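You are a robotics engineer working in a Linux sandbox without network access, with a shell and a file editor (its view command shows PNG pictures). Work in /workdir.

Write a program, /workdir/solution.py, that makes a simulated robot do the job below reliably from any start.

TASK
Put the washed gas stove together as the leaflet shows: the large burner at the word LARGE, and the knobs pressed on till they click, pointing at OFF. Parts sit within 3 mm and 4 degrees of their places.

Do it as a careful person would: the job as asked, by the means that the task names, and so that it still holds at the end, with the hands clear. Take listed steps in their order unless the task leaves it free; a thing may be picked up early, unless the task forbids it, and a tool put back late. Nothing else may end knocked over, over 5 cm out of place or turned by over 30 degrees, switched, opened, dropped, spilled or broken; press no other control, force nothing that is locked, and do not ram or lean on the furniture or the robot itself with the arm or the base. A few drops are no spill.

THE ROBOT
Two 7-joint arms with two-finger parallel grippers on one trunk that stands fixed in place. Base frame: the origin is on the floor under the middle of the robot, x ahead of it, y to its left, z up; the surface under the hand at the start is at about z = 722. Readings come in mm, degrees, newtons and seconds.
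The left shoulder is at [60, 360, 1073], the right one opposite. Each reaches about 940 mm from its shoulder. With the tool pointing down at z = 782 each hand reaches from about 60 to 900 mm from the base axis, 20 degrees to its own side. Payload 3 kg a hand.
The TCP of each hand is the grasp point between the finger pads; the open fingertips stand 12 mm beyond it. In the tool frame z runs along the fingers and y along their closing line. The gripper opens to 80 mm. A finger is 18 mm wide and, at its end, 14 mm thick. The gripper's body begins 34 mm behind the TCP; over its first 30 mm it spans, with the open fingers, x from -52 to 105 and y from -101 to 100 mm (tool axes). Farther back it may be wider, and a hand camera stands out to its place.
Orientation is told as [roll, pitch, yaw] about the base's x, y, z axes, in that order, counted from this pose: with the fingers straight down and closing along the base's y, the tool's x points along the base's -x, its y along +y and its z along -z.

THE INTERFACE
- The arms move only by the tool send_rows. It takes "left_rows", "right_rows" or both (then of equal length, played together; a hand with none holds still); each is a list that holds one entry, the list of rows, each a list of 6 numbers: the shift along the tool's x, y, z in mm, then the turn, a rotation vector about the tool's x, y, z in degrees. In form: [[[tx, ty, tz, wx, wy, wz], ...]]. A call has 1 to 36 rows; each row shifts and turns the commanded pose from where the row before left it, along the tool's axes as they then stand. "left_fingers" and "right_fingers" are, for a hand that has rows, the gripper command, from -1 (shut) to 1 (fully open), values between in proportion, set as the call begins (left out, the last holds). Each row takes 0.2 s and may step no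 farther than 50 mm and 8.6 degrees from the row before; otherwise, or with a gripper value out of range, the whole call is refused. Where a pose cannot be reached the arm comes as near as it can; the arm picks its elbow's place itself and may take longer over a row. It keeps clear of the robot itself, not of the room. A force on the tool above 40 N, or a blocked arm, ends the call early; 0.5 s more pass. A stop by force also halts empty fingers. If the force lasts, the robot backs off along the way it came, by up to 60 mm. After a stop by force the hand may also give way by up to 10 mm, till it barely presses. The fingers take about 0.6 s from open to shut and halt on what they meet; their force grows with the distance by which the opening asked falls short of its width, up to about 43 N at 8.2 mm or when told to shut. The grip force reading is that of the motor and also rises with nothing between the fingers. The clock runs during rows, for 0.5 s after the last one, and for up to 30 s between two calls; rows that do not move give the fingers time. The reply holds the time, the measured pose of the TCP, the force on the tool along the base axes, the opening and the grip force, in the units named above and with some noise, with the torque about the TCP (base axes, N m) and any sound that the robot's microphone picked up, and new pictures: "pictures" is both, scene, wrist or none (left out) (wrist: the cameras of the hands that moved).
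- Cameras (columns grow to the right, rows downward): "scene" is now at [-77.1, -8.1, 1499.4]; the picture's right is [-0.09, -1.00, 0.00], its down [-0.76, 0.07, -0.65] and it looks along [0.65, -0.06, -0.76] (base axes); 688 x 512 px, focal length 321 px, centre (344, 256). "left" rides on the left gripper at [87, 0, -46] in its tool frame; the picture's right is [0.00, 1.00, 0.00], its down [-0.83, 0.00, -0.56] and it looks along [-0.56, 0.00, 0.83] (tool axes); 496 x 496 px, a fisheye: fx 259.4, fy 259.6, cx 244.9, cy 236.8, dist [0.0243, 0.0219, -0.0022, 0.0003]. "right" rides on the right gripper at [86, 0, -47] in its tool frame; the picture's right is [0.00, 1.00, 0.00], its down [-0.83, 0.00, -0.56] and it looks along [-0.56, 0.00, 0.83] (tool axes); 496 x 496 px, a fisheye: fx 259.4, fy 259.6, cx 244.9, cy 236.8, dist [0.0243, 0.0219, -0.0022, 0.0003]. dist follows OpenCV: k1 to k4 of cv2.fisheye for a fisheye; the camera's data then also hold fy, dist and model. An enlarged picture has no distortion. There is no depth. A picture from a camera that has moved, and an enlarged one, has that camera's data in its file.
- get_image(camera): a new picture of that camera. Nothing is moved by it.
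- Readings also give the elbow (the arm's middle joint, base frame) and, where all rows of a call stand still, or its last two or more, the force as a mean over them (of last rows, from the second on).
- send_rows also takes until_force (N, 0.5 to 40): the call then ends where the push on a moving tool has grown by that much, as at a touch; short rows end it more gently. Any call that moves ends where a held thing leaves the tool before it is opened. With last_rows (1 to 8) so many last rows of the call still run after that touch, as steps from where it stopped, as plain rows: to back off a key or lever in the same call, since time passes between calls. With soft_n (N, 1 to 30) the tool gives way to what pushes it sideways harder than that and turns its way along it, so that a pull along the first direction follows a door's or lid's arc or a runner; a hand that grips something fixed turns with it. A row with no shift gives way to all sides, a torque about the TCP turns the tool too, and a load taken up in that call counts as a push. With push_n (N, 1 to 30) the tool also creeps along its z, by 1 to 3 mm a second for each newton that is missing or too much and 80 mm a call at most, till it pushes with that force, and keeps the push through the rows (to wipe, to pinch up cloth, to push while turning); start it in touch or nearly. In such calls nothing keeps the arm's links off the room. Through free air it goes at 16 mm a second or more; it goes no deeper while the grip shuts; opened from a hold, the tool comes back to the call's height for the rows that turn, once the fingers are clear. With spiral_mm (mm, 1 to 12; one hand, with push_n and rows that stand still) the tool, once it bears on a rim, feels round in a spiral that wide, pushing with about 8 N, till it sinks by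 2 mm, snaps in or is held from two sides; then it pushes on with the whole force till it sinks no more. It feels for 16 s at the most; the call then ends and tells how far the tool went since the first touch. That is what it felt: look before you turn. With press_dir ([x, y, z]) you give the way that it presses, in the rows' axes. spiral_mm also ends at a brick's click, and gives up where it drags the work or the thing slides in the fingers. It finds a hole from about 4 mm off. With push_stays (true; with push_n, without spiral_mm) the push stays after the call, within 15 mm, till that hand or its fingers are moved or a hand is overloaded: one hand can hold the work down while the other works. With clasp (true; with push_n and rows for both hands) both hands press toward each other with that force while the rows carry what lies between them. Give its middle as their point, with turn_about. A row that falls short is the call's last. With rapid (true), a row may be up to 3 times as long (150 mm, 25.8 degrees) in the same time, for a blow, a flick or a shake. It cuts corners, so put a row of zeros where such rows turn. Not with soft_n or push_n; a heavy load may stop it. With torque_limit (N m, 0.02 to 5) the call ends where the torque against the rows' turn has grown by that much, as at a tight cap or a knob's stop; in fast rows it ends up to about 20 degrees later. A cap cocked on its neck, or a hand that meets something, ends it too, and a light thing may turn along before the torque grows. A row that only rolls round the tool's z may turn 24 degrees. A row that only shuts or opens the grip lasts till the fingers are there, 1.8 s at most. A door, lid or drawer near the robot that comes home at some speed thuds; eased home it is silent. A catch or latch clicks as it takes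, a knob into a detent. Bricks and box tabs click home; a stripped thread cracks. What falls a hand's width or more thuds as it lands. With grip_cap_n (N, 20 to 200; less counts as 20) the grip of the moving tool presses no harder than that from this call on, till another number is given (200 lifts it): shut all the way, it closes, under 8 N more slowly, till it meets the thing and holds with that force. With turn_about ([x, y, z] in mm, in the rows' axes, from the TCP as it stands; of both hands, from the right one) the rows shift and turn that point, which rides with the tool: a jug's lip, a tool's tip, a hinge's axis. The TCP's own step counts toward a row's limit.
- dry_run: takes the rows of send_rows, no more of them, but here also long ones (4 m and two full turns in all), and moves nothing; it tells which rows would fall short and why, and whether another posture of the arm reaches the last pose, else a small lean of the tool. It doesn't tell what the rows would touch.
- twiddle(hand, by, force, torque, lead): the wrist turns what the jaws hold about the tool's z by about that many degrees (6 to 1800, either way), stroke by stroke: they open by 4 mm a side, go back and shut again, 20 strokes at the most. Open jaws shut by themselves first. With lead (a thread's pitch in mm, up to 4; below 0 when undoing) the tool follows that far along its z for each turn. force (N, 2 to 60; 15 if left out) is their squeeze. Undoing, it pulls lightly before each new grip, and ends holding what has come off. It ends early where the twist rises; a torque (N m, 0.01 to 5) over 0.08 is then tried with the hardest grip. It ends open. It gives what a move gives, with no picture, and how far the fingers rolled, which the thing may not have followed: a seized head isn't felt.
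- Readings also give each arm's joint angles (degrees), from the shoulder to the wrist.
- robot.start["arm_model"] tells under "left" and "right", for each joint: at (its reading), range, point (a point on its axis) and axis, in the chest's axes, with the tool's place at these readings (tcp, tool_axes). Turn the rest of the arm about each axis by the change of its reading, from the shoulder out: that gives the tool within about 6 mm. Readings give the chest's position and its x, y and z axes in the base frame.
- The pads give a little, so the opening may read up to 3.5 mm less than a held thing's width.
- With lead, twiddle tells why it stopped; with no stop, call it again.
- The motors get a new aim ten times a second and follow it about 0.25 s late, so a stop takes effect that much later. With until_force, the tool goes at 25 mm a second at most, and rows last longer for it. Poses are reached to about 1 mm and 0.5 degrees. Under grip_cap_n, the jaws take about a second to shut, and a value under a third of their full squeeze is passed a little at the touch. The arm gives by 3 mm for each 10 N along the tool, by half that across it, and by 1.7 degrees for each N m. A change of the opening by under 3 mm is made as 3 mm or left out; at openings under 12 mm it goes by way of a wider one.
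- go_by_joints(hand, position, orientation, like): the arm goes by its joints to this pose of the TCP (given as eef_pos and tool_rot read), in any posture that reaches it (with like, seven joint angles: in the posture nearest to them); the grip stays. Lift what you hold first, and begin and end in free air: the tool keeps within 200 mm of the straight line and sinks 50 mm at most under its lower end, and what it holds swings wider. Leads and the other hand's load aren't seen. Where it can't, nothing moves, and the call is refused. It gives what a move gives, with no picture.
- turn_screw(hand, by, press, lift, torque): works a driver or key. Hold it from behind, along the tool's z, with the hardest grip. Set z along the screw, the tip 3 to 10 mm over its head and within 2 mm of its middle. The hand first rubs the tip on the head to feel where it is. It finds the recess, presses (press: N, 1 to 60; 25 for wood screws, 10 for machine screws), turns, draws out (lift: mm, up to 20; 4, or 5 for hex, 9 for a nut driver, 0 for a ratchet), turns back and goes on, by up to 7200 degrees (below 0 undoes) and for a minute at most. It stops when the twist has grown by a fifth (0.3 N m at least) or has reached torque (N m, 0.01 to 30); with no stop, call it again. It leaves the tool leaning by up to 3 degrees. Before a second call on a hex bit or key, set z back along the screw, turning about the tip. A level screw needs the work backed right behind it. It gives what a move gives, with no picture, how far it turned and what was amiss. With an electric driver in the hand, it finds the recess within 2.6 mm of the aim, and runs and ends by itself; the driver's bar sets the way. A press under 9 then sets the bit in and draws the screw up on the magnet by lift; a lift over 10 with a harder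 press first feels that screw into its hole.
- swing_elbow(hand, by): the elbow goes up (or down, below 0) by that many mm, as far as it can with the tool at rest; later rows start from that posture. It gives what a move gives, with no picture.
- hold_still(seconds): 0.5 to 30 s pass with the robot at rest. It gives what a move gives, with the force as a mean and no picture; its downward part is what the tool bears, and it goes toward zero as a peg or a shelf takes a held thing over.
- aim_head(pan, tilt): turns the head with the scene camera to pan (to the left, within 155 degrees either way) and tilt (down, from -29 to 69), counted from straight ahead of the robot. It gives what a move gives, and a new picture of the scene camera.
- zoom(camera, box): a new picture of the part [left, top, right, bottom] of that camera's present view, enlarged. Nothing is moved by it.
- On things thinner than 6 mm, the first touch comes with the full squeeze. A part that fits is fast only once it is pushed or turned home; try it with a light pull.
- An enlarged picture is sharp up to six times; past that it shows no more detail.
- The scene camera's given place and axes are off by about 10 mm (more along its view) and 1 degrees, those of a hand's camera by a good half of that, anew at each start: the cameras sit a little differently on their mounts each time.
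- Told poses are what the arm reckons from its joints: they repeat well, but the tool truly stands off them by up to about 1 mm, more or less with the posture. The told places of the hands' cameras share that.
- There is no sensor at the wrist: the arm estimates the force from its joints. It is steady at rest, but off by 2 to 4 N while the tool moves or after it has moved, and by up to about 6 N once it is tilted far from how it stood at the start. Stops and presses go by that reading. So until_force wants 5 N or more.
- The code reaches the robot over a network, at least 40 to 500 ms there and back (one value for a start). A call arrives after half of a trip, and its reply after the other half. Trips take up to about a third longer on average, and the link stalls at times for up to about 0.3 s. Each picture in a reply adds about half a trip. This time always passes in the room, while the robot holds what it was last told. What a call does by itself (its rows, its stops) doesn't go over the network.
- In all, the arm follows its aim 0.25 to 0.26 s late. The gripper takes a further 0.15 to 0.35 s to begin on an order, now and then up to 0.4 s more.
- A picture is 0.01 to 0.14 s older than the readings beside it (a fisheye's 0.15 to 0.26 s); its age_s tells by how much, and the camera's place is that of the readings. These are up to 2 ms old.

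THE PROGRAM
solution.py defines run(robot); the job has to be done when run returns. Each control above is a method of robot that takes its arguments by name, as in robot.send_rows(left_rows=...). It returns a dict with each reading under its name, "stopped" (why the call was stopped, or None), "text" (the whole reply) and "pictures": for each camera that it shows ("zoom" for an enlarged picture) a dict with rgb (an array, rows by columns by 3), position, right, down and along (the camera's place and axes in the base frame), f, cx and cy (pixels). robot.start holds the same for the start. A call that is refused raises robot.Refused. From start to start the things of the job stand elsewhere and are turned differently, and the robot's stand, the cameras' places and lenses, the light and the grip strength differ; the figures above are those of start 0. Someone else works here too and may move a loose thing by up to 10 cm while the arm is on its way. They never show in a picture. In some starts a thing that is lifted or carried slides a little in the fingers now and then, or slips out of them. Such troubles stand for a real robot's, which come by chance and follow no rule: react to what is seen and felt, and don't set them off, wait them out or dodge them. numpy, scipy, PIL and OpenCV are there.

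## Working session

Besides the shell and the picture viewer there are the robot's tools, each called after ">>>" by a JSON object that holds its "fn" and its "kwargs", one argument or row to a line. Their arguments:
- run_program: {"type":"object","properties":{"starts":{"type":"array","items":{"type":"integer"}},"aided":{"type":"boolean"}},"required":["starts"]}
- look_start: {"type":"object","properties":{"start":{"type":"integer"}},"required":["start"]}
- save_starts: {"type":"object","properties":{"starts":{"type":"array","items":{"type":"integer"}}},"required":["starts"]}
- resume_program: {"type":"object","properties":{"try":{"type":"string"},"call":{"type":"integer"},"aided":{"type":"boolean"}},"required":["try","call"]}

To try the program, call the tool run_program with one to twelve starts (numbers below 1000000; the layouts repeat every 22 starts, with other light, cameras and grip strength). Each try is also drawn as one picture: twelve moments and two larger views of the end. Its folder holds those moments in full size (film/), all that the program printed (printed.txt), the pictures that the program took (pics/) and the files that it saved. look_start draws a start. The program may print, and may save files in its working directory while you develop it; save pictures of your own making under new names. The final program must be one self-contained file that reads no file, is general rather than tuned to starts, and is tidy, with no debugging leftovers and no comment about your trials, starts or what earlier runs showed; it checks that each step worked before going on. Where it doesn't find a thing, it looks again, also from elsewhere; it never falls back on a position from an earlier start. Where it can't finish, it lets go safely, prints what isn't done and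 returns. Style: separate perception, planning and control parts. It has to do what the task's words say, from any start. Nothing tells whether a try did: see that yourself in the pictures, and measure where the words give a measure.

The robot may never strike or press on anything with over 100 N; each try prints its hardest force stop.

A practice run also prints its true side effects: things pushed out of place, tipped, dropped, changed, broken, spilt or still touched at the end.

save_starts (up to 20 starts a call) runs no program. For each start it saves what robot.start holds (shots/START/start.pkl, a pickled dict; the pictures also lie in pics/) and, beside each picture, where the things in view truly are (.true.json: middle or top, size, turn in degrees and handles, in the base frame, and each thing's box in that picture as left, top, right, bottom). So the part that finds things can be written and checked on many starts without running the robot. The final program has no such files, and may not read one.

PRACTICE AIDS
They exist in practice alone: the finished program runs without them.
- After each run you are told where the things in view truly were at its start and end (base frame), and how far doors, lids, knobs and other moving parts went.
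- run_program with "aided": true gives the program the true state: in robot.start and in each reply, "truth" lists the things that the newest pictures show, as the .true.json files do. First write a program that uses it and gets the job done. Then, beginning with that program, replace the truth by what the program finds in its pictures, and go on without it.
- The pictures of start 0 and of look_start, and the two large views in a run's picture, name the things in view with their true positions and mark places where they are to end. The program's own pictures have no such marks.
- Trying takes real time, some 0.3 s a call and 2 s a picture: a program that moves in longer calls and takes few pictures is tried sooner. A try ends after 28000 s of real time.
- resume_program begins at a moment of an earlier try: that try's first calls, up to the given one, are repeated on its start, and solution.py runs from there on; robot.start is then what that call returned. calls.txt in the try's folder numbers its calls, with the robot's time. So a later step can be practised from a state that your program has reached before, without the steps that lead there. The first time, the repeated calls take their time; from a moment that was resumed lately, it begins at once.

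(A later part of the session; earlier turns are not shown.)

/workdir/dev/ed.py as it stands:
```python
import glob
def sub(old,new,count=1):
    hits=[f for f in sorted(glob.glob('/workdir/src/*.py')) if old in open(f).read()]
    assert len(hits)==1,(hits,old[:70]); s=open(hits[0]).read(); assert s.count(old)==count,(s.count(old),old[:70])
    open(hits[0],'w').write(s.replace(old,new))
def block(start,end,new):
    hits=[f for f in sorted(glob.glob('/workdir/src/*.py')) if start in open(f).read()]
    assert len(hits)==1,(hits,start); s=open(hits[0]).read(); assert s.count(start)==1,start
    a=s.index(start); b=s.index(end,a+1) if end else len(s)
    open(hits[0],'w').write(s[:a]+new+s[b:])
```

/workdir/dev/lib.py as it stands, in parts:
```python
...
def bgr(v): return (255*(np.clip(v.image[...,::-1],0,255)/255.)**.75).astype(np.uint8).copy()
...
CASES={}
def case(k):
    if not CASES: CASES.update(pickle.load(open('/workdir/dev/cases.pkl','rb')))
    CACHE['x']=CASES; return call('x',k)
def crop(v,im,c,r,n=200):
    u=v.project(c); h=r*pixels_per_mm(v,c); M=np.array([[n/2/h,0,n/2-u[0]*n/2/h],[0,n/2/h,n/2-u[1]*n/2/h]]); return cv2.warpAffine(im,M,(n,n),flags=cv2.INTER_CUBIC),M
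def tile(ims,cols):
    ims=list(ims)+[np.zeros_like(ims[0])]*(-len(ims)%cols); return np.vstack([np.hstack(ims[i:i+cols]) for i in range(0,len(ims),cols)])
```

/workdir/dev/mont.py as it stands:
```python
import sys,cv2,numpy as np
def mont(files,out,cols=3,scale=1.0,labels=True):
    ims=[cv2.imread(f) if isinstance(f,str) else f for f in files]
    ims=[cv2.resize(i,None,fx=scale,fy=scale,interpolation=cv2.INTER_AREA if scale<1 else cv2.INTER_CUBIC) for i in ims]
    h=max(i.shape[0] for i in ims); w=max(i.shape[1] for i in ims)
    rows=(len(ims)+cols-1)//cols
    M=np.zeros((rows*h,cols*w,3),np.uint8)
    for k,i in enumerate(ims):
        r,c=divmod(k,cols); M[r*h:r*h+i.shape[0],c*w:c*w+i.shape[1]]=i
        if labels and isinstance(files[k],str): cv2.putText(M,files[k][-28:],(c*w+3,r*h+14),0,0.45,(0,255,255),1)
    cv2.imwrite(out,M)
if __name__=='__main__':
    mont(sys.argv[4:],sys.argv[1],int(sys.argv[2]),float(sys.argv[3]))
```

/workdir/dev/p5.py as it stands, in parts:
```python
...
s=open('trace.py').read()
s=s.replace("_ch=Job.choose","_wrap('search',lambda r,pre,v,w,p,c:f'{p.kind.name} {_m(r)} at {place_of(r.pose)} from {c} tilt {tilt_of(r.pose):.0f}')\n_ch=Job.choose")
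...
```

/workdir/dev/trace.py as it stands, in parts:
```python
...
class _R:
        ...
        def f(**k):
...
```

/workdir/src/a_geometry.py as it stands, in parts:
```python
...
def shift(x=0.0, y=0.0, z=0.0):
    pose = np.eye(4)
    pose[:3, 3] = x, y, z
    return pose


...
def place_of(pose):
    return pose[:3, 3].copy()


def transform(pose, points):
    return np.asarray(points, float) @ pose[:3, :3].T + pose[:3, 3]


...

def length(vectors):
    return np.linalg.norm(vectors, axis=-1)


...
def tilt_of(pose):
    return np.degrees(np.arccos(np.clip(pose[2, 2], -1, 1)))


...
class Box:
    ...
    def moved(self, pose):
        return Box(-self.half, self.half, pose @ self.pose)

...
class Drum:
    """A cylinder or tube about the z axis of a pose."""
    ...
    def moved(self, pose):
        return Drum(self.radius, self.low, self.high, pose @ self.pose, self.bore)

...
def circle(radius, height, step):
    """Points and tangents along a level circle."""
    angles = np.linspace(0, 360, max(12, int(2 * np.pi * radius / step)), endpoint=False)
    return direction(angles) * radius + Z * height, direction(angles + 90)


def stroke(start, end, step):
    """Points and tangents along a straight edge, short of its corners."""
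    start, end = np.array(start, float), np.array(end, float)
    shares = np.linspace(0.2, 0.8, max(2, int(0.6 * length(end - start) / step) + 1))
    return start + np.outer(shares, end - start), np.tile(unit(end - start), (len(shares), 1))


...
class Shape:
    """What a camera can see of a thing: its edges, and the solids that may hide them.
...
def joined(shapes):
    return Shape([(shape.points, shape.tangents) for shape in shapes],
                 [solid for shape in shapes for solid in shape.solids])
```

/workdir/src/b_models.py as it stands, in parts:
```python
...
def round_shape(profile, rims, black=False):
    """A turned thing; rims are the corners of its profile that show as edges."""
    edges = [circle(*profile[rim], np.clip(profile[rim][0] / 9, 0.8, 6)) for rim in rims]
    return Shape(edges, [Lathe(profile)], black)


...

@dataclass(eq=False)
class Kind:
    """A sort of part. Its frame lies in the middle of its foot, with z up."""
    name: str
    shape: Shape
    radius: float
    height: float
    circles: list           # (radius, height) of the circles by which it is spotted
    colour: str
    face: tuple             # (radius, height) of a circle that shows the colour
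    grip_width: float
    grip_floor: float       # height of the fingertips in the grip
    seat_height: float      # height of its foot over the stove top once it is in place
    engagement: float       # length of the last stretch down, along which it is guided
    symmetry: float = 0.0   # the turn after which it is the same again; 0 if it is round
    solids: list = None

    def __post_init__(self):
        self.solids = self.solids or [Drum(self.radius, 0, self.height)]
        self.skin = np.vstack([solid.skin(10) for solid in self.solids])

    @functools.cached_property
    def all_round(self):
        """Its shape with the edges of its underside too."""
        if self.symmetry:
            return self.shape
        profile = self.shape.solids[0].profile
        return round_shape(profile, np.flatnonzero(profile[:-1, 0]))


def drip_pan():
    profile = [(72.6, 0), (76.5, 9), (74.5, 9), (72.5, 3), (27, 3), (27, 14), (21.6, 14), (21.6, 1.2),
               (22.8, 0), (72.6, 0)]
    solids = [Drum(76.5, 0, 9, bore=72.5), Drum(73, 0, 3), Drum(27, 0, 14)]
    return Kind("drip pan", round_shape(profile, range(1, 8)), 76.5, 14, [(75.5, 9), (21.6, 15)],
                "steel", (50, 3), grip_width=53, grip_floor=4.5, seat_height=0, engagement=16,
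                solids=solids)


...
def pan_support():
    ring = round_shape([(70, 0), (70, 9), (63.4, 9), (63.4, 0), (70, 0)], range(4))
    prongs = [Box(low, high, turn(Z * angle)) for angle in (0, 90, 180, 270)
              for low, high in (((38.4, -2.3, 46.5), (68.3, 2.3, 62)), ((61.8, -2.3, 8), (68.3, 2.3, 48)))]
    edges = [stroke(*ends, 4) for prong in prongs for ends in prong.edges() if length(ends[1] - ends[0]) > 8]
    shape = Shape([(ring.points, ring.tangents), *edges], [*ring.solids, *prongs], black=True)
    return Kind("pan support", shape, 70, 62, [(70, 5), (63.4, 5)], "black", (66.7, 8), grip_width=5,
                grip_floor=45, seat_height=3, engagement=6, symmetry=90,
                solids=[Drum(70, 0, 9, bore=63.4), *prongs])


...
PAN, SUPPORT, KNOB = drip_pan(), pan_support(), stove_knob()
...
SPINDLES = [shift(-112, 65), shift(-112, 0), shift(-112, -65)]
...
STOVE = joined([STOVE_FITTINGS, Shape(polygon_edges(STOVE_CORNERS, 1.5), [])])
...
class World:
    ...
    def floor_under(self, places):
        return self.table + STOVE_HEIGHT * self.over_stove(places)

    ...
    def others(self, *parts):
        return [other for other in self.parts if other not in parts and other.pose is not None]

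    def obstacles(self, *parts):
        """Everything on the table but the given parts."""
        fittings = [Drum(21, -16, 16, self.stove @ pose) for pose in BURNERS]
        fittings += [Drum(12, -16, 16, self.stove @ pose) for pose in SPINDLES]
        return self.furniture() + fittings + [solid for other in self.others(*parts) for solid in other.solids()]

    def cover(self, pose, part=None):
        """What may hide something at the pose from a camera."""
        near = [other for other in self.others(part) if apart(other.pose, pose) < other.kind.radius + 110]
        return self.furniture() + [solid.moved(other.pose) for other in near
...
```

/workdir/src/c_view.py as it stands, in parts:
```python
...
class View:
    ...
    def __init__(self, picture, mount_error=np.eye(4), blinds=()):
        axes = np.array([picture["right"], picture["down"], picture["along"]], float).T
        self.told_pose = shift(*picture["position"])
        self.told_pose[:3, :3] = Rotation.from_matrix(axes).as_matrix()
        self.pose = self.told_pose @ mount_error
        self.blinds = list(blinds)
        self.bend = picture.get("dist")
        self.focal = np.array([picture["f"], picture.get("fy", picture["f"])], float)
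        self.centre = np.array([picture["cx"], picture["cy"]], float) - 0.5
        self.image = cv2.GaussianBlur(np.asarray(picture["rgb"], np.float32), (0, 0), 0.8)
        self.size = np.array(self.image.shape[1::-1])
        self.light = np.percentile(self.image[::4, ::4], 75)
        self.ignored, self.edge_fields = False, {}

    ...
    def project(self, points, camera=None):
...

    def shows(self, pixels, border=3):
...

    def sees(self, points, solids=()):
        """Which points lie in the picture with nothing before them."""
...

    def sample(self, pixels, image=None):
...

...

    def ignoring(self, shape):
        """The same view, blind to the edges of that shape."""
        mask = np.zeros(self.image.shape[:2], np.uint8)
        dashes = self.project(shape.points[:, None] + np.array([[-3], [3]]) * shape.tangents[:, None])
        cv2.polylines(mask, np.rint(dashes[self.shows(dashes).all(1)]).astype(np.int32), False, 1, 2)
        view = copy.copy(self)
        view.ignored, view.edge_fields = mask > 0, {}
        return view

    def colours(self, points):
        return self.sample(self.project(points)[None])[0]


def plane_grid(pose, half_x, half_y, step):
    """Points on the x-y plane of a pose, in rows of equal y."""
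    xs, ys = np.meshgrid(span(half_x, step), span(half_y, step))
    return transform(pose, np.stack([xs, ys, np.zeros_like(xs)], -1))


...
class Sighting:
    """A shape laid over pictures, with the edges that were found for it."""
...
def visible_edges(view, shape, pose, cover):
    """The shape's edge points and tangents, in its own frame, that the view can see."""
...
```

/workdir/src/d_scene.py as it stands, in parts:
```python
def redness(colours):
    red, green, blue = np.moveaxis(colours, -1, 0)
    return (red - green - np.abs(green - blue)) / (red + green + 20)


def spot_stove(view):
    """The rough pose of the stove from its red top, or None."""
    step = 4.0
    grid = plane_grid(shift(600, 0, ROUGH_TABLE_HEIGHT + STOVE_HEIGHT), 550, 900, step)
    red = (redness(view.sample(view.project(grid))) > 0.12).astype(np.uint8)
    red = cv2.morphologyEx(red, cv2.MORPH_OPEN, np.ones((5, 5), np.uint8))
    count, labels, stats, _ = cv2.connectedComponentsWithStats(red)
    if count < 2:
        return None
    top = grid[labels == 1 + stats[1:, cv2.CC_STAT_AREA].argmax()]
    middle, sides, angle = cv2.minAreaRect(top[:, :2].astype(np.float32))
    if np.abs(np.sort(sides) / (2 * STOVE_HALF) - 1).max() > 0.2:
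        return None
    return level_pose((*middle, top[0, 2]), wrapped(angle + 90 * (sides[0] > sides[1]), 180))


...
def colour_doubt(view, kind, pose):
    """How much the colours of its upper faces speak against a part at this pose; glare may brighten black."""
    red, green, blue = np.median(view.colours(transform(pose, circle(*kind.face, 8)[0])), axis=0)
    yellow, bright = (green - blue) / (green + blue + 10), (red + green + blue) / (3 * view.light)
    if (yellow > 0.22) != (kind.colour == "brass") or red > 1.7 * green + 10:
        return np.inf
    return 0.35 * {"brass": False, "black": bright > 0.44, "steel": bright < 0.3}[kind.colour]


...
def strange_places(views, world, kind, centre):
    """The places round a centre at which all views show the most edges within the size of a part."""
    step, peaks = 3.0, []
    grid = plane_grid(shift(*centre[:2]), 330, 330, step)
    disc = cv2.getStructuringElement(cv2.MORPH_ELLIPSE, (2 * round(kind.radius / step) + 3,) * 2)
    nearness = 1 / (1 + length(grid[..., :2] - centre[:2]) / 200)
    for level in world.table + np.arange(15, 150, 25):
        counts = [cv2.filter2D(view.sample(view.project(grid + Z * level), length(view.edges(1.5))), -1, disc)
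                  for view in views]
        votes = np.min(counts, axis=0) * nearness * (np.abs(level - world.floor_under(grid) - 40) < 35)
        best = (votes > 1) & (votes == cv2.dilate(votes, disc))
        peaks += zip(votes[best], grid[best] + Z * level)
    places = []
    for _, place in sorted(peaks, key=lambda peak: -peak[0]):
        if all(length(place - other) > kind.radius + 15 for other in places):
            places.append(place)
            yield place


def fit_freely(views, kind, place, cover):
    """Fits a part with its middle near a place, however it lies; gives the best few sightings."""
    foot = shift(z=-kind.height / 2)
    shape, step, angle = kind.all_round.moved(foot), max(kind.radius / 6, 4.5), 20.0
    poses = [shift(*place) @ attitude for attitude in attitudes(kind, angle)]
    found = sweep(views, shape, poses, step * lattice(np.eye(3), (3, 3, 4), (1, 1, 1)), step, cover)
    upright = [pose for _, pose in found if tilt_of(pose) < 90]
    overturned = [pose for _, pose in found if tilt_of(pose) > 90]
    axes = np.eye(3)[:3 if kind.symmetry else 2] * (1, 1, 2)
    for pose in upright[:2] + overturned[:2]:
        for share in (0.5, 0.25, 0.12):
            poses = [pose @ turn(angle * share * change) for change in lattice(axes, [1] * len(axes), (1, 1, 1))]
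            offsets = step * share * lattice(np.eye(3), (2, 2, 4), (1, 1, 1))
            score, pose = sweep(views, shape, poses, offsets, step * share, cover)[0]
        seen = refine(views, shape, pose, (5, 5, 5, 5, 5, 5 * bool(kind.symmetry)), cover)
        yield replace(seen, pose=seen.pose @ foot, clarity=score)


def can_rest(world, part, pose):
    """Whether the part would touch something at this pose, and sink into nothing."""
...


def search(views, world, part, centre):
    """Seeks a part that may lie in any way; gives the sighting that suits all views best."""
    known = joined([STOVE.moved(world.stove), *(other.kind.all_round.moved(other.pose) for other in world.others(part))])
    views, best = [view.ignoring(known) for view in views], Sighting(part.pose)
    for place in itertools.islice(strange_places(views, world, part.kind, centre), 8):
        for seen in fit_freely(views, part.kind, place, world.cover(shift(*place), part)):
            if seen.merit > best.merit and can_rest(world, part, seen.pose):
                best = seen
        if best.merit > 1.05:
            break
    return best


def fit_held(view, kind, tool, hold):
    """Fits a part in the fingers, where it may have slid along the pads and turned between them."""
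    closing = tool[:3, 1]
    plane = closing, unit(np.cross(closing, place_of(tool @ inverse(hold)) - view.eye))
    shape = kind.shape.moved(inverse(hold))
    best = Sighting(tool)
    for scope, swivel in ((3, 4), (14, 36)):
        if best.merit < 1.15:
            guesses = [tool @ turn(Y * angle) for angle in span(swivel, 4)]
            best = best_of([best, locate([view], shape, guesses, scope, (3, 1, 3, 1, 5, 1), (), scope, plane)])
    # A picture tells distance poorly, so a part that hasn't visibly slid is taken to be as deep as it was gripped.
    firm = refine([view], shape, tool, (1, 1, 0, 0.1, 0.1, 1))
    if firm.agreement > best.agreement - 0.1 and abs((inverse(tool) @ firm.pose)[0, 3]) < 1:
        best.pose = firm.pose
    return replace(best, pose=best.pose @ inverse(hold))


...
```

View /workdir/dev/v.png

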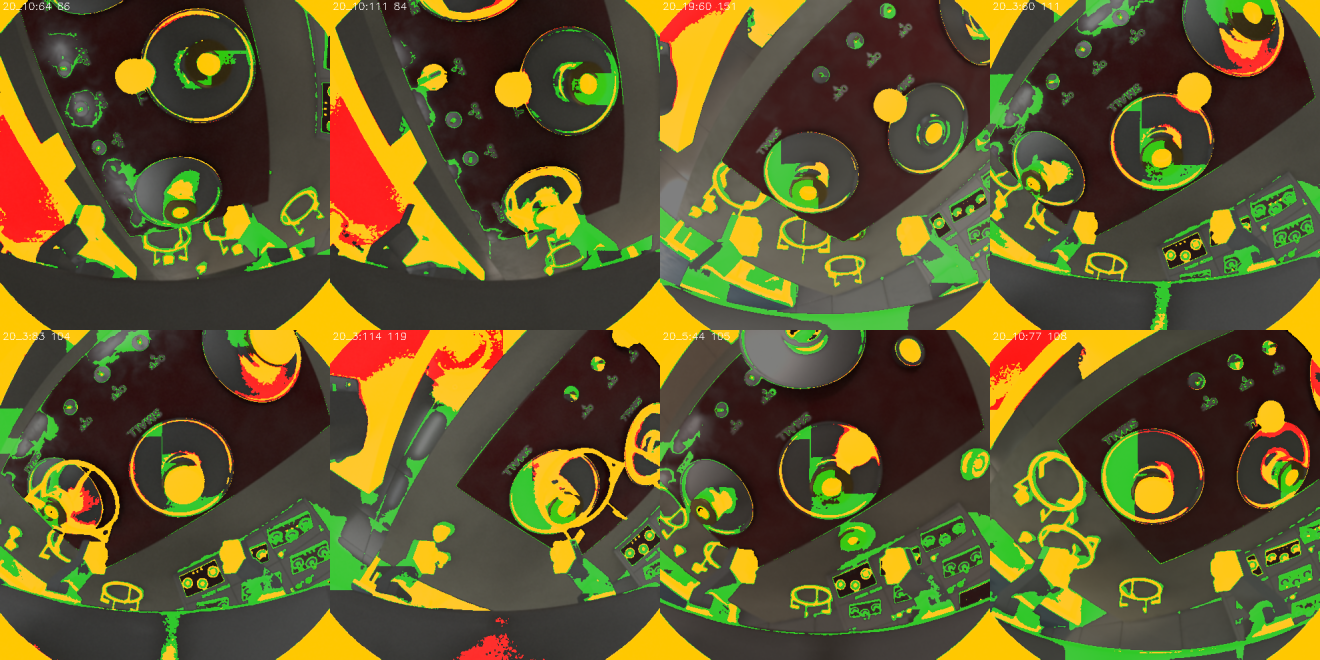

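```bash
cd /workdir/dev && cat > p6.py <<'EOF'
from ed import *
block('''    @functools.cached_property
    def all_round''','def drip_pan','''    @functools.cached_property
    def all_round(self):
        """Its shape with the edges that show from any side."""
        body, *boxes = self.shape.solids
        turned = round_shape(body.profile, np.flatnonzero(body.profile[:-1, 0]))
        return Shape([(turned.points, turned.tangents), *box_edges(boxes, self.radius / 15)], self.shape.solids,
                     self.colour == "black")


''')
sub('''@dataclass(eq=False)
class Kind:''','''def box_edges(boxes, step):
    return [stroke(*ends, step) for box in boxes for ends in box.edges() if length(ends[1] - ends[0]) > 8]


@dataclass(eq=False)
class Kind:''')
sub('''    edges = [stroke(*ends, 4) for prong in prongs for ends in prong.edges() if length(ends[1] - ends[0]) > 8]
    shape = Shape([(ring.points, ring.tangents), *edges],''','''    shape = Shape([(ring.points, ring.tangents), *box_edges(prongs, 4)],''')
sub('Drum(12, -16, 16, self.stove @ pose) for pose in SPINDLES','Drum(4, -16, 16, self.stove @ pose) for pose in SPINDLES')
block('    def ignoring(','    def colours(','''    def narrowed(self, colour, known):
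        """The same view, blind to the edges of a known shape and to those that don't border on the colour."""
        mask = np.zeros(self.image.shape[:2], np.uint8)
        dashes = self.project(known.points[:, None] + np.array([[-3], [3]]) * known.tangents[:, None])
        cv2.polylines(mask, np.rint(dashes[self.shows(dashes).all(1)]).astype(np.int32), False, 1, 3)
        view = copy.copy(self)
        view.tint = tinted(self.image, self.light, colour).astype(np.float32)
        view.ignored, view.edge_fields = (mask > 0) | (cv2.dilate(view.tint, np.ones((7, 7))) == 0), {}
        return view

''')
sub('self.ignored, self.edge_fields = False, {}','self.tint, self.ignored, self.edge_fields = None, False, {}')
block('def redness(','def spot_stove','')
sub('''def plane_grid(''','''def redness(colours):
    red, green, blue = np.moveaxis(colours, -1, 0)
    return (red - green - np.abs(green - blue)) / (red + green + 20)


def brassy(colours):
    _, green, blue = np.moveaxis(colours, -1, 0)
    return (green - blue) / (green + blue + 10) > 0.22


def tinted(colours, light, colour):
    """Which colours may be those of a brass, black or steel part."""
    possible = (redness(colours) < 0.1) & (brassy(colours) == (colour == "brass"))
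    return possible & (colours.max(-1) < 0.66 * light) if colour == "black" else possible


def plane_grid(''')
sub('''    red, green, blue = np.median(view.colours(transform(pose, circle(*kind.face, 8)[0])), axis=0)
    yellow, bright = (green - blue) / (green + blue + 10), (red + green + blue) / (3 * view.light)
    if (yellow > 0.22) != (kind.colour == "brass") or red > 1.7 * green + 10:
''','''    colour = np.median(view.colours(transform(pose, circle(*kind.face, 8)[0])), axis=0)
    bright = colour.mean() / view.light
    if brassy(colour) != (kind.colour == "brass") or colour[0] > 1.7 * colour[1] + 10:
''')
sub('''        counts = [cv2.filter2D(view.sample(view.project(grid + Z * level), length(view.edges(1.5))), -1, disc)
                  for view in views]
        votes = np.min(counts, axis=0) * nearness * (np.abs(level - world.floor_under(grid) - 40) < 35)
''','''        counts = []
        for view in views:
            pixels, free = view.project(grid + Z * level), view.sees(grid + Z * level)
            edges, tint = (cv2.filter2D(view.sample(pixels, image) * free, -1, disc)
                           for image in (length(view.edges(1.5)), view.tint))
            counts.append(edges * tint)
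        votes = np.sort(counts, axis=0)[:2].mean(0) * nearness * (np.abs(level - world.floor_under(grid) - 40) < 35)
''')
sub('''    known = joined([STOVE.moved(world.stove), *(other.kind.all_round.moved(other.pose) for other in world.others(part))])
    views, best = [view.ignoring(known) for view in views], Sighting(part.pose)
''','''    alike = [other.kind.shape.moved(other.pose) for other in world.others(part)
             if part.kind.colour in ("steel", other.kind.colour) or other.kind is PAN and part.kind is not SUPPORT]
    known = joined([STOVE.moved(world.stove), *alike])
    views, best = [view.narrowed(part.kind.colour, known) for view in views], Sighting(part.pose)
''')
sub('''        yield replace(seen, pose=seen.pose @ foot, clarity=score)''','''        yield replace(seen, pose=seen.pose @ foot, clarity=score - 0.1 * (tilt_of(pose) > 90))''')
EOF
python3 p6.py; cat > t2.py <<'EOF'
import os; os.environ['OMP_NUM_THREADS']=os.environ['OPENBLAS_NUM_THREADS']='1'
from lib import *
import multiprocessing
cv2.setNumThreads(1)
def one(k):
    V,W,p,c=case(k); t=time.time(); s=search(V,W,p,c); dt=time.time()-t; mid=transform(s.pose,Z*p.kind.height/2)
    T=[x for x in CASES[k][3] or [] if x['name'].endswith(p.kind.name) and all(length(np.array(x['centre'])-transform(o.pose,Z*o.kind.height/2))>8 for o in W.others(p) if o.kind is p.kind)]
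    tr=f"err {length(mid-T[0]['centre']):.0f} ttilt {T[0].get('tilt',0)} d {length((c-T[0]['centre'])[:2]):.0f}" if T else '?'
    ok=T and length(mid-T[0]['centre'])<3.5 and abs(T[0].get('tilt',0)-tilt_of(s.pose))<6
    cc=np.array(T[0]['centre']) if T else mid; ims=[]
    for v in V[::len(V)-1]:
        im,M=crop(v,bgr(v),cc,p.kind.radius*1.3+20,165)
        for u in v.project(transform(s.pose,visible_edges(v,p.kind.all_round,s.pose,[])[0])): cv2.circle(im,tuple((M@[*u,1]).round().astype(int)),0,(0,255,0),-1)
        ims.append(im)
    im=np.hstack(ims); cv2.putText(im,k,(3,14),0,0.45,(0,255,255))
    return k,ok,s.merit,f"{k} {p.kind.name.split()[-1]} {s.agreement:.2f}+{s.clarity:.2f} tilt {tilt_of(s.pose):.0f} {tr} {dt:.0f}s",im
case('20_5:3'); keys=[k for k in CASES if any(k==a or k.startswith(a) and ':' not in a for a in sys.argv[1:])]
with multiprocessing.Pool(2) as P: R=P.map(one,keys,1)
print('ok',sum(bool(r[1]) for r in R),'of',len(R),np.sort([r[2] for r in R if r[1]])[:10])
bad=[r for r in R if not r[1] or r[2]<0.95]
for r in bad: print(r[3])
if bad: cv2.imwrite('v.png',tile([r[4] for r in bad],4))
EOF
time timeout 570 python3 t2.py 20
```

```text
real	9m30.016s
user	0m0.414s
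sys	0m0.108s
```

```bash
cd /workdir/dev; pkill -f t2.py; cat > t3.py <<'EOF'
from lib import *
import cProfile,pstats
for k in sys.argv[1:]:
    A=case(k); pr=cProfile.Profile(); pr.enable(); s=search(*A); pr.disable(); print(k,s.merit,place_of(s.pose),tilt_of(s.pose))
    st=pstats.Stats(pr).stats
    print([(f[2],v[0],round(v[3],1)) for f,v in sorted(st.items(),key=lambda e:-e[1][3])[:14]])
EOF
timeout 500 python3 t3.py 20_3:83 20_10:100
```

```text
20_3:83 0.0 [ 582.73 -111.2   799.98] 8.537736462515939e-07
[('search', 1, 124.7), ('fit_freely', 40, 123.3), ('sweep', 104, 122.0), ('edge_scores', 15408, 121.6), ('visible_edges', 15567, 85.2), ('first_hit', 46719, 75.3), ('sees', 15585, 51.0), ("<method 'reduce' of 'numpy.ufunc' objects>", 3018744, 47.7), ('first_hit', 544956, 42.6), ('first_hit', 93393, 31.4), ('project', 77110, 29.9), ('length', 363702, 16.7), ('norm', 363702, 16.4), ("<method 'min' of 'numpy.ndarray' objects>", 1183474, 15.6)]
20_10:100 0.6022334183021064 [ 551.68 -195.79  763.05] 29.830177763004205
[('search', 1, 152.3), ('fit_freely', 40, 151.1), ('sweep', 104, 149.7), ('edge_scores', 23040, 149.0), ('visible_edges', 23232, 70.4), ('project', 137415, 64.0), ('first_hit', 69714, 59.5), ('sees', 23250, 51.5), ("<method 'reduce' of 'numpy.ufunc' objects>", 3102148, 44.7), ('length', 437131, 34.2), ('norm', 437131, 33.7), ('first_hit', 511230, 32.9), ('first_hit', 116160, 24.9), ('unit', 205311, 22.6)]
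```

```bash
cd /workdir/dev; cat > p7.py <<'EOF'
from ed import *
block('def search(','def fit_held','''def narrowed(views, world, part):
    """The views with only those edges that may be the part's."""
    alike = [other.kind.shape.moved(other.pose) for other in world.others(part)
             if part.kind.colour in ("steel", other.kind.colour) or other.kind is PAN and part.kind is not SUPPORT]
    known = joined([STOVE.moved(world.stove), *alike])
    return [view.narrowed(part.kind.colour, known) for view in views]


def search(views, world, part, centre):
    """Seeks a part that may lie in any way; gives the sighting that suits all views best."""
    views, best = narrowed(views, world, part), Sighting(part.pose)
    for place in itertools.islice(strange_places(views, world, part.kind, centre), 8):
        for seen in fit_freely(views, part.kind, place, world.cover(shift(*place), part)):
            if seen.merit > best.merit and can_rest(world, part, seen.pose):
                best = seen
        if best.merit > 1.05:
            break
    return best


''')
sub('''def length(vectors):
    return np.linalg.norm(vectors, axis=-1)''','''def length(vectors):
    return np.sqrt(np.einsum("...i,...i", vectors, vectors))''')
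EOF
python3 p7.py; cat >> lib.py <<'EOF'
def truth(k,W,p):
    T=[x for x in CASES[k][3] or [] if x['name'].endswith(p.kind.name) and all(length(np.array(x['centre'])-transform(o.pose,Z*o.kind.height/2))>10 for o in W.others(p) if o.kind is p.kind)]
    return T[0] if T else None
EOF
cat > t4.py <<'EOF'
from lib import *
case('20_5:3'); out=[]
for k in CASES:
    V,W,p,c=case(k); T=truth(k,W,p); P=np.array(list(itertools.islice(strange_places(narrowed(V,W,p),W,p.kind,c),8))).reshape(-1,3)
    if T and len(P):
        d=length(P-T['centre']); out.append(f"{k[3:]} {p.kind.name.split()[-1][:4]} t{T.get('tilt',0)} d{length((c-T['centre'])[:2]):.0f} #{d.argmin()} {(P[d.argmin()]-T['centre']).round().astype(int).tolist()}".replace(', ',','))
    else: out.append(f"{k[3:]} {p.kind.name.split()[-1]} ? {P[:1].round().astype(int).tolist()}")
for i in range(0,len(out),3): print(' | '.join(out[i:i+3]))
EOF
time python3 t4.py
```

```text
10:8 pan t7 d48 #0 [-4,3,1] | 10:15 pan t9 d97 #0 [6,-1,-1] | 10:22 base t0 d72 #0 [0,0,-2]
10:30 base t0 d125 #0 [4,1,1] | 10:38 base t0 d34 #0 [-1,0,23] | 10:56 ring t0 d108 #0 [-5,-1,9]
10:64 cap t2 d114 #0 [2,-3,9] | 10:77 support ? [[460, -75, 810]] | 10:82 support ? [[460, -75, 810]]
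10:90 support ? [[460, -84, 810]] | 10:93 support ? [[207, 72, 735]] | 10:100 knob ? [[502, -187, 735]]
10:103 knob ? [[392, -336, 735]] | 10:111 knob ? [[251, 65, 735]] | 19:8 pan t9 d129 #0 [3,4,0]
19:15 pan t2 d129 #1 [2,-2,-1] | 19:22 base t58 d19 #0 [-3,3,-6] | 19:25 base t59 d127 #2 [5,-3,-6]
19:27 base t59 d13 #0 [5,0,-6] | 19:30 base t0 d18 #0 [-2,-1,23] | 19:42 ring t0 d64 #0 [-4,1,6]
19:60 cap t2 d116 #0 [-1,-3,9] | 19:68 supp t0 d112 #0 [-6,6,-16] | 19:86 knob ? [[245, -680, 742]]
3:3 pan t6 d9 #0 [-2,3,3] | 3:6 pan t0 d115 #0 [-11,-7,11] | 3:23 base t54 d31 #6 [2,0,-6]
3:45 ring t38 d16 #0 [3,0,-12] | 3:48 ring t0 d79 #0 [0,0,10] | 3:60 cap t2 d108 #1 [0,-4,9]
3:64 cap t0 d102 #0 [0,0,7] | 3:67 cap ? [[453, 296, 743]] | 3:80 support ? [[800, -530, 743]]
3:83 support ? [[589, -78, 818]] | 3:87 support ? [[505, -233, 818]] | 3:95 support ? [[505, -233, 818]]
3:100 support ? [[505, -233, 818]] | 3:101 support ? [[503, -236, 818]] | 3:114 knob ? [[362, -480, 743]]
3:122 knob ? [[362, -483, 743]] | 3:125 knob ? [[362, -483, 743]] | 3:128 knob ? [[362, -483, 743]]
3:131 knob ? [[362, -483, 743]] | 3:134 knob ? [[362, -483, 743]] | 3:137 knob ? [[362, -483, 743]]
5:3 pan t9 d134 #1 [1,-8,-1] | 5:11 pan t38 d138 #2 [71,-20,-36] | 5:14 pan t38 d138 #2 [71,-20,-36]
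5:31 ring t0 d43 #0 [-1,2,7] | 5:44 cap t0 d71 #0 [1,0,7] | 5:52 cap t0 d1 #0 [2,-1,7]
5:55 cap t0 d1 #0 [2,-1,7] | 5:64 supp t0 d2 #0 [-2,1,-16]
real	1m3.681s
user	1m1.735s
sys	0m2.315s
```

```bash
cd /workdir && ls -la . src dev && wc -l src/*.py
```

```text
.:
total 120
drwxr-xr-x  8 agent agent  4096 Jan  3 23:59 .
drwxr-xr-x 22 root  root   4096 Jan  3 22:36 ..
drwxr-xr-x  3 agent agent  4096 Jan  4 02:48 dev
drwxr-xr-x  2 agent agent  4096 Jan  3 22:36 pics
drwxr-xr-x 40 agent agent  4096 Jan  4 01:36 runs
drwxr-xr-x 69 agent agent  4096 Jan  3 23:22 shots
-rw-r--r--  1 agent agent 89583 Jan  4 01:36 solution.py
drwxr-xr-x  2 agent agent  4096 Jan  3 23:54 src
drwxr-xr-x  3 agent agent  4096 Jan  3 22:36 start0
-rw-r--r--  1 agent agent     0 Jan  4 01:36 trace.txt

dev:
total 61040
drwxr-xr-x 3 agent agent     4096 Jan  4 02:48 .
drwxr-xr-x 8 agent agent     4096 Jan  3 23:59 ..
-rw-r--r-- 1 agent agent      415 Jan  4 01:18 addworlds.py
-rw-r--r-- 1 agent agent     1190 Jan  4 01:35 an.py
-rw-r--r-- 1 agent agent     2732 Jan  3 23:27 ba.py
-rw-r--r-- 1 agent agent      960 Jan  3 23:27 ba1.py
-rw-r--r-- 1 agent agent     1279 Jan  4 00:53 cal.py
-rw-r--r-- 1 agent agent      293 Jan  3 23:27 cal0.pkl
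-rw-r--r-- 1 agent agent 56233735 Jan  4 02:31 cases.pkl
-rw-r--r-- 1 agent agent      390 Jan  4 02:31 cases.py
-rw-r--r-- 1 agent agent    93155 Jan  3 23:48 det.pkl
-rw-r--r-- 1 agent agent     1410 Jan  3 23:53 det.py
-rw-r--r-- 1 agent agent      949 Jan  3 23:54 det2.py
-rw-r--r-- 1 agent agent      421 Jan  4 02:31 dr.py
-rw-r--r-- 1 agent agent      667 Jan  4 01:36 drops.py
-rw-r--r-- 1 agent agent     1382 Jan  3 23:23 e1.py
-rw-r--r-- 1 agent agent     1761 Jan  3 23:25 e2.py
-rw-r--r-- 1 agent agent     1784 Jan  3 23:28 e3.py
-rw-r--r-- 1 agent agent     2313 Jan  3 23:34 e4.py
-rw-r--r-- 1 agent agent     1199 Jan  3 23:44 e5.py
-rw-r--r-- 1 agent agent     1047 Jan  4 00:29 e6.py
-rw-r--r-- 1 agent agent      861 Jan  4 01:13 e7.py
-rw-r--r-- 1 agent agent      600 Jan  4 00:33 ed.py
-rw-r--r-- 1 agent agent      597 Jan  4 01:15 fk.py
-rw-r--r-- 1 agent agent     2786 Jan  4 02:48 lib.py
-rw-r--r-- 1 agent agent   716189 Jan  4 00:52 m0.png
-rw-r--r-- 1 agent agent  2750120 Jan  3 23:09 m1.png
-rw-r--r-- 1 agent agent  1341650 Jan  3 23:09 m2.png
-rw-r--r-- 1 agent agent     3573 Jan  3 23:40 meas.py
-rw-r--r-- 1 agent agent      743 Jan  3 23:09 mont.py
-rw-r--r-- 1 agent agent     8952 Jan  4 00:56 p1.py
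-rw-r--r-- 1 agent agent    22463 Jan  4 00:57 p2.py
-rw-r--r-- 1 agent agent     4464 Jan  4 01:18 p3.py
-rw-r--r-- 1 agent agent      907 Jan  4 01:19 p4.py
-rw-r--r-- 1 agent agent     8406 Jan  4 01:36 p5.py
-rw-r--r-- 1 agent agent     4540 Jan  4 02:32 p6.py
-rw-r--r-- 1 agent agent     1198 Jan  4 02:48 p7.py
-rw-r--r-- 1 agent agent     1077 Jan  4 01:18 plansim.py
-rw-r--r-- 1 agent agent      770 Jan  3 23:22 reach.py
-rw-r--r-- 1 agent agent      455 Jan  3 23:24 showlog.py
drwxr-xr-x 2 agent agent     4096 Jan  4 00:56 src_016
-rw-r--r-- 1 agent agent     1216 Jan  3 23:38 t.py
-rw-r--r-- 1 agent agent      488 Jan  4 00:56 t1.py
-rw-r--r-- 1 agent agent     1584 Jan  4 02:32 t2.py
-rw-r--r-- 1 agent agent      319 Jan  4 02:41 t3.py
-rw-r--r-- 1 agent agent      599 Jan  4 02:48 t4.py
-rw-r--r-- 1 agent agent    49422 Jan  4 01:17 top.png
-rw-r--r-- 1 agent agent     1761 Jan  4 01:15 top.py
-rw-r--r-- 1 agent agent     3835 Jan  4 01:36 trace.py
-rw-r--r-- 1 agent agent  1020954 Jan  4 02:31 v.png
-rw-r--r-- 1 agent agent      589 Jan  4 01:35 v.py
-rw-r--r-- 1 agent agent      219 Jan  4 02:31 v2.py
-rw-r--r-- 1 agent agent      475 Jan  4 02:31 v3.py
-rw-r--r-- 1 agent agent    48849 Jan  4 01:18 worlds.pkl
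-rw-r--r-- 1 agent agent     3475 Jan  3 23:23 xlib.py

src:
total 100
drwxr-xr-x 2 agent agent  4096 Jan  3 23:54 .
drwxr-xr-x 8 agent agent  4096 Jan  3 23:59 ..
-rw-r--r-- 1 agent agent  8701 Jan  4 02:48 a_geometry.py
-rw-r--r-- 1 agent agent 11590 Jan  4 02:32 b_models.py
-rw-r--r-- 1 agent agent 11696 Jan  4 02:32 c_view.py
-rw-r--r-- 1 agent agent 14732 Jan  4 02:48 d_scene.py
-rw-r--r-- 1 agent agent 16370 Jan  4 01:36 e_plan.py
-rw-r--r-- 1 agent agent 11576 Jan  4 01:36 g_control.py
-rw-r--r-- 1 agent agent 11654 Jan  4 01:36 h_job.py
  242 src/a_geometry.py
  247 src/b_models.py
  245 src/c_view.py
  295 src/d_scene.py
  344 src/e_plan.py
  270 src/g_control.py
  262 src/h_job.py
 1905 total
```

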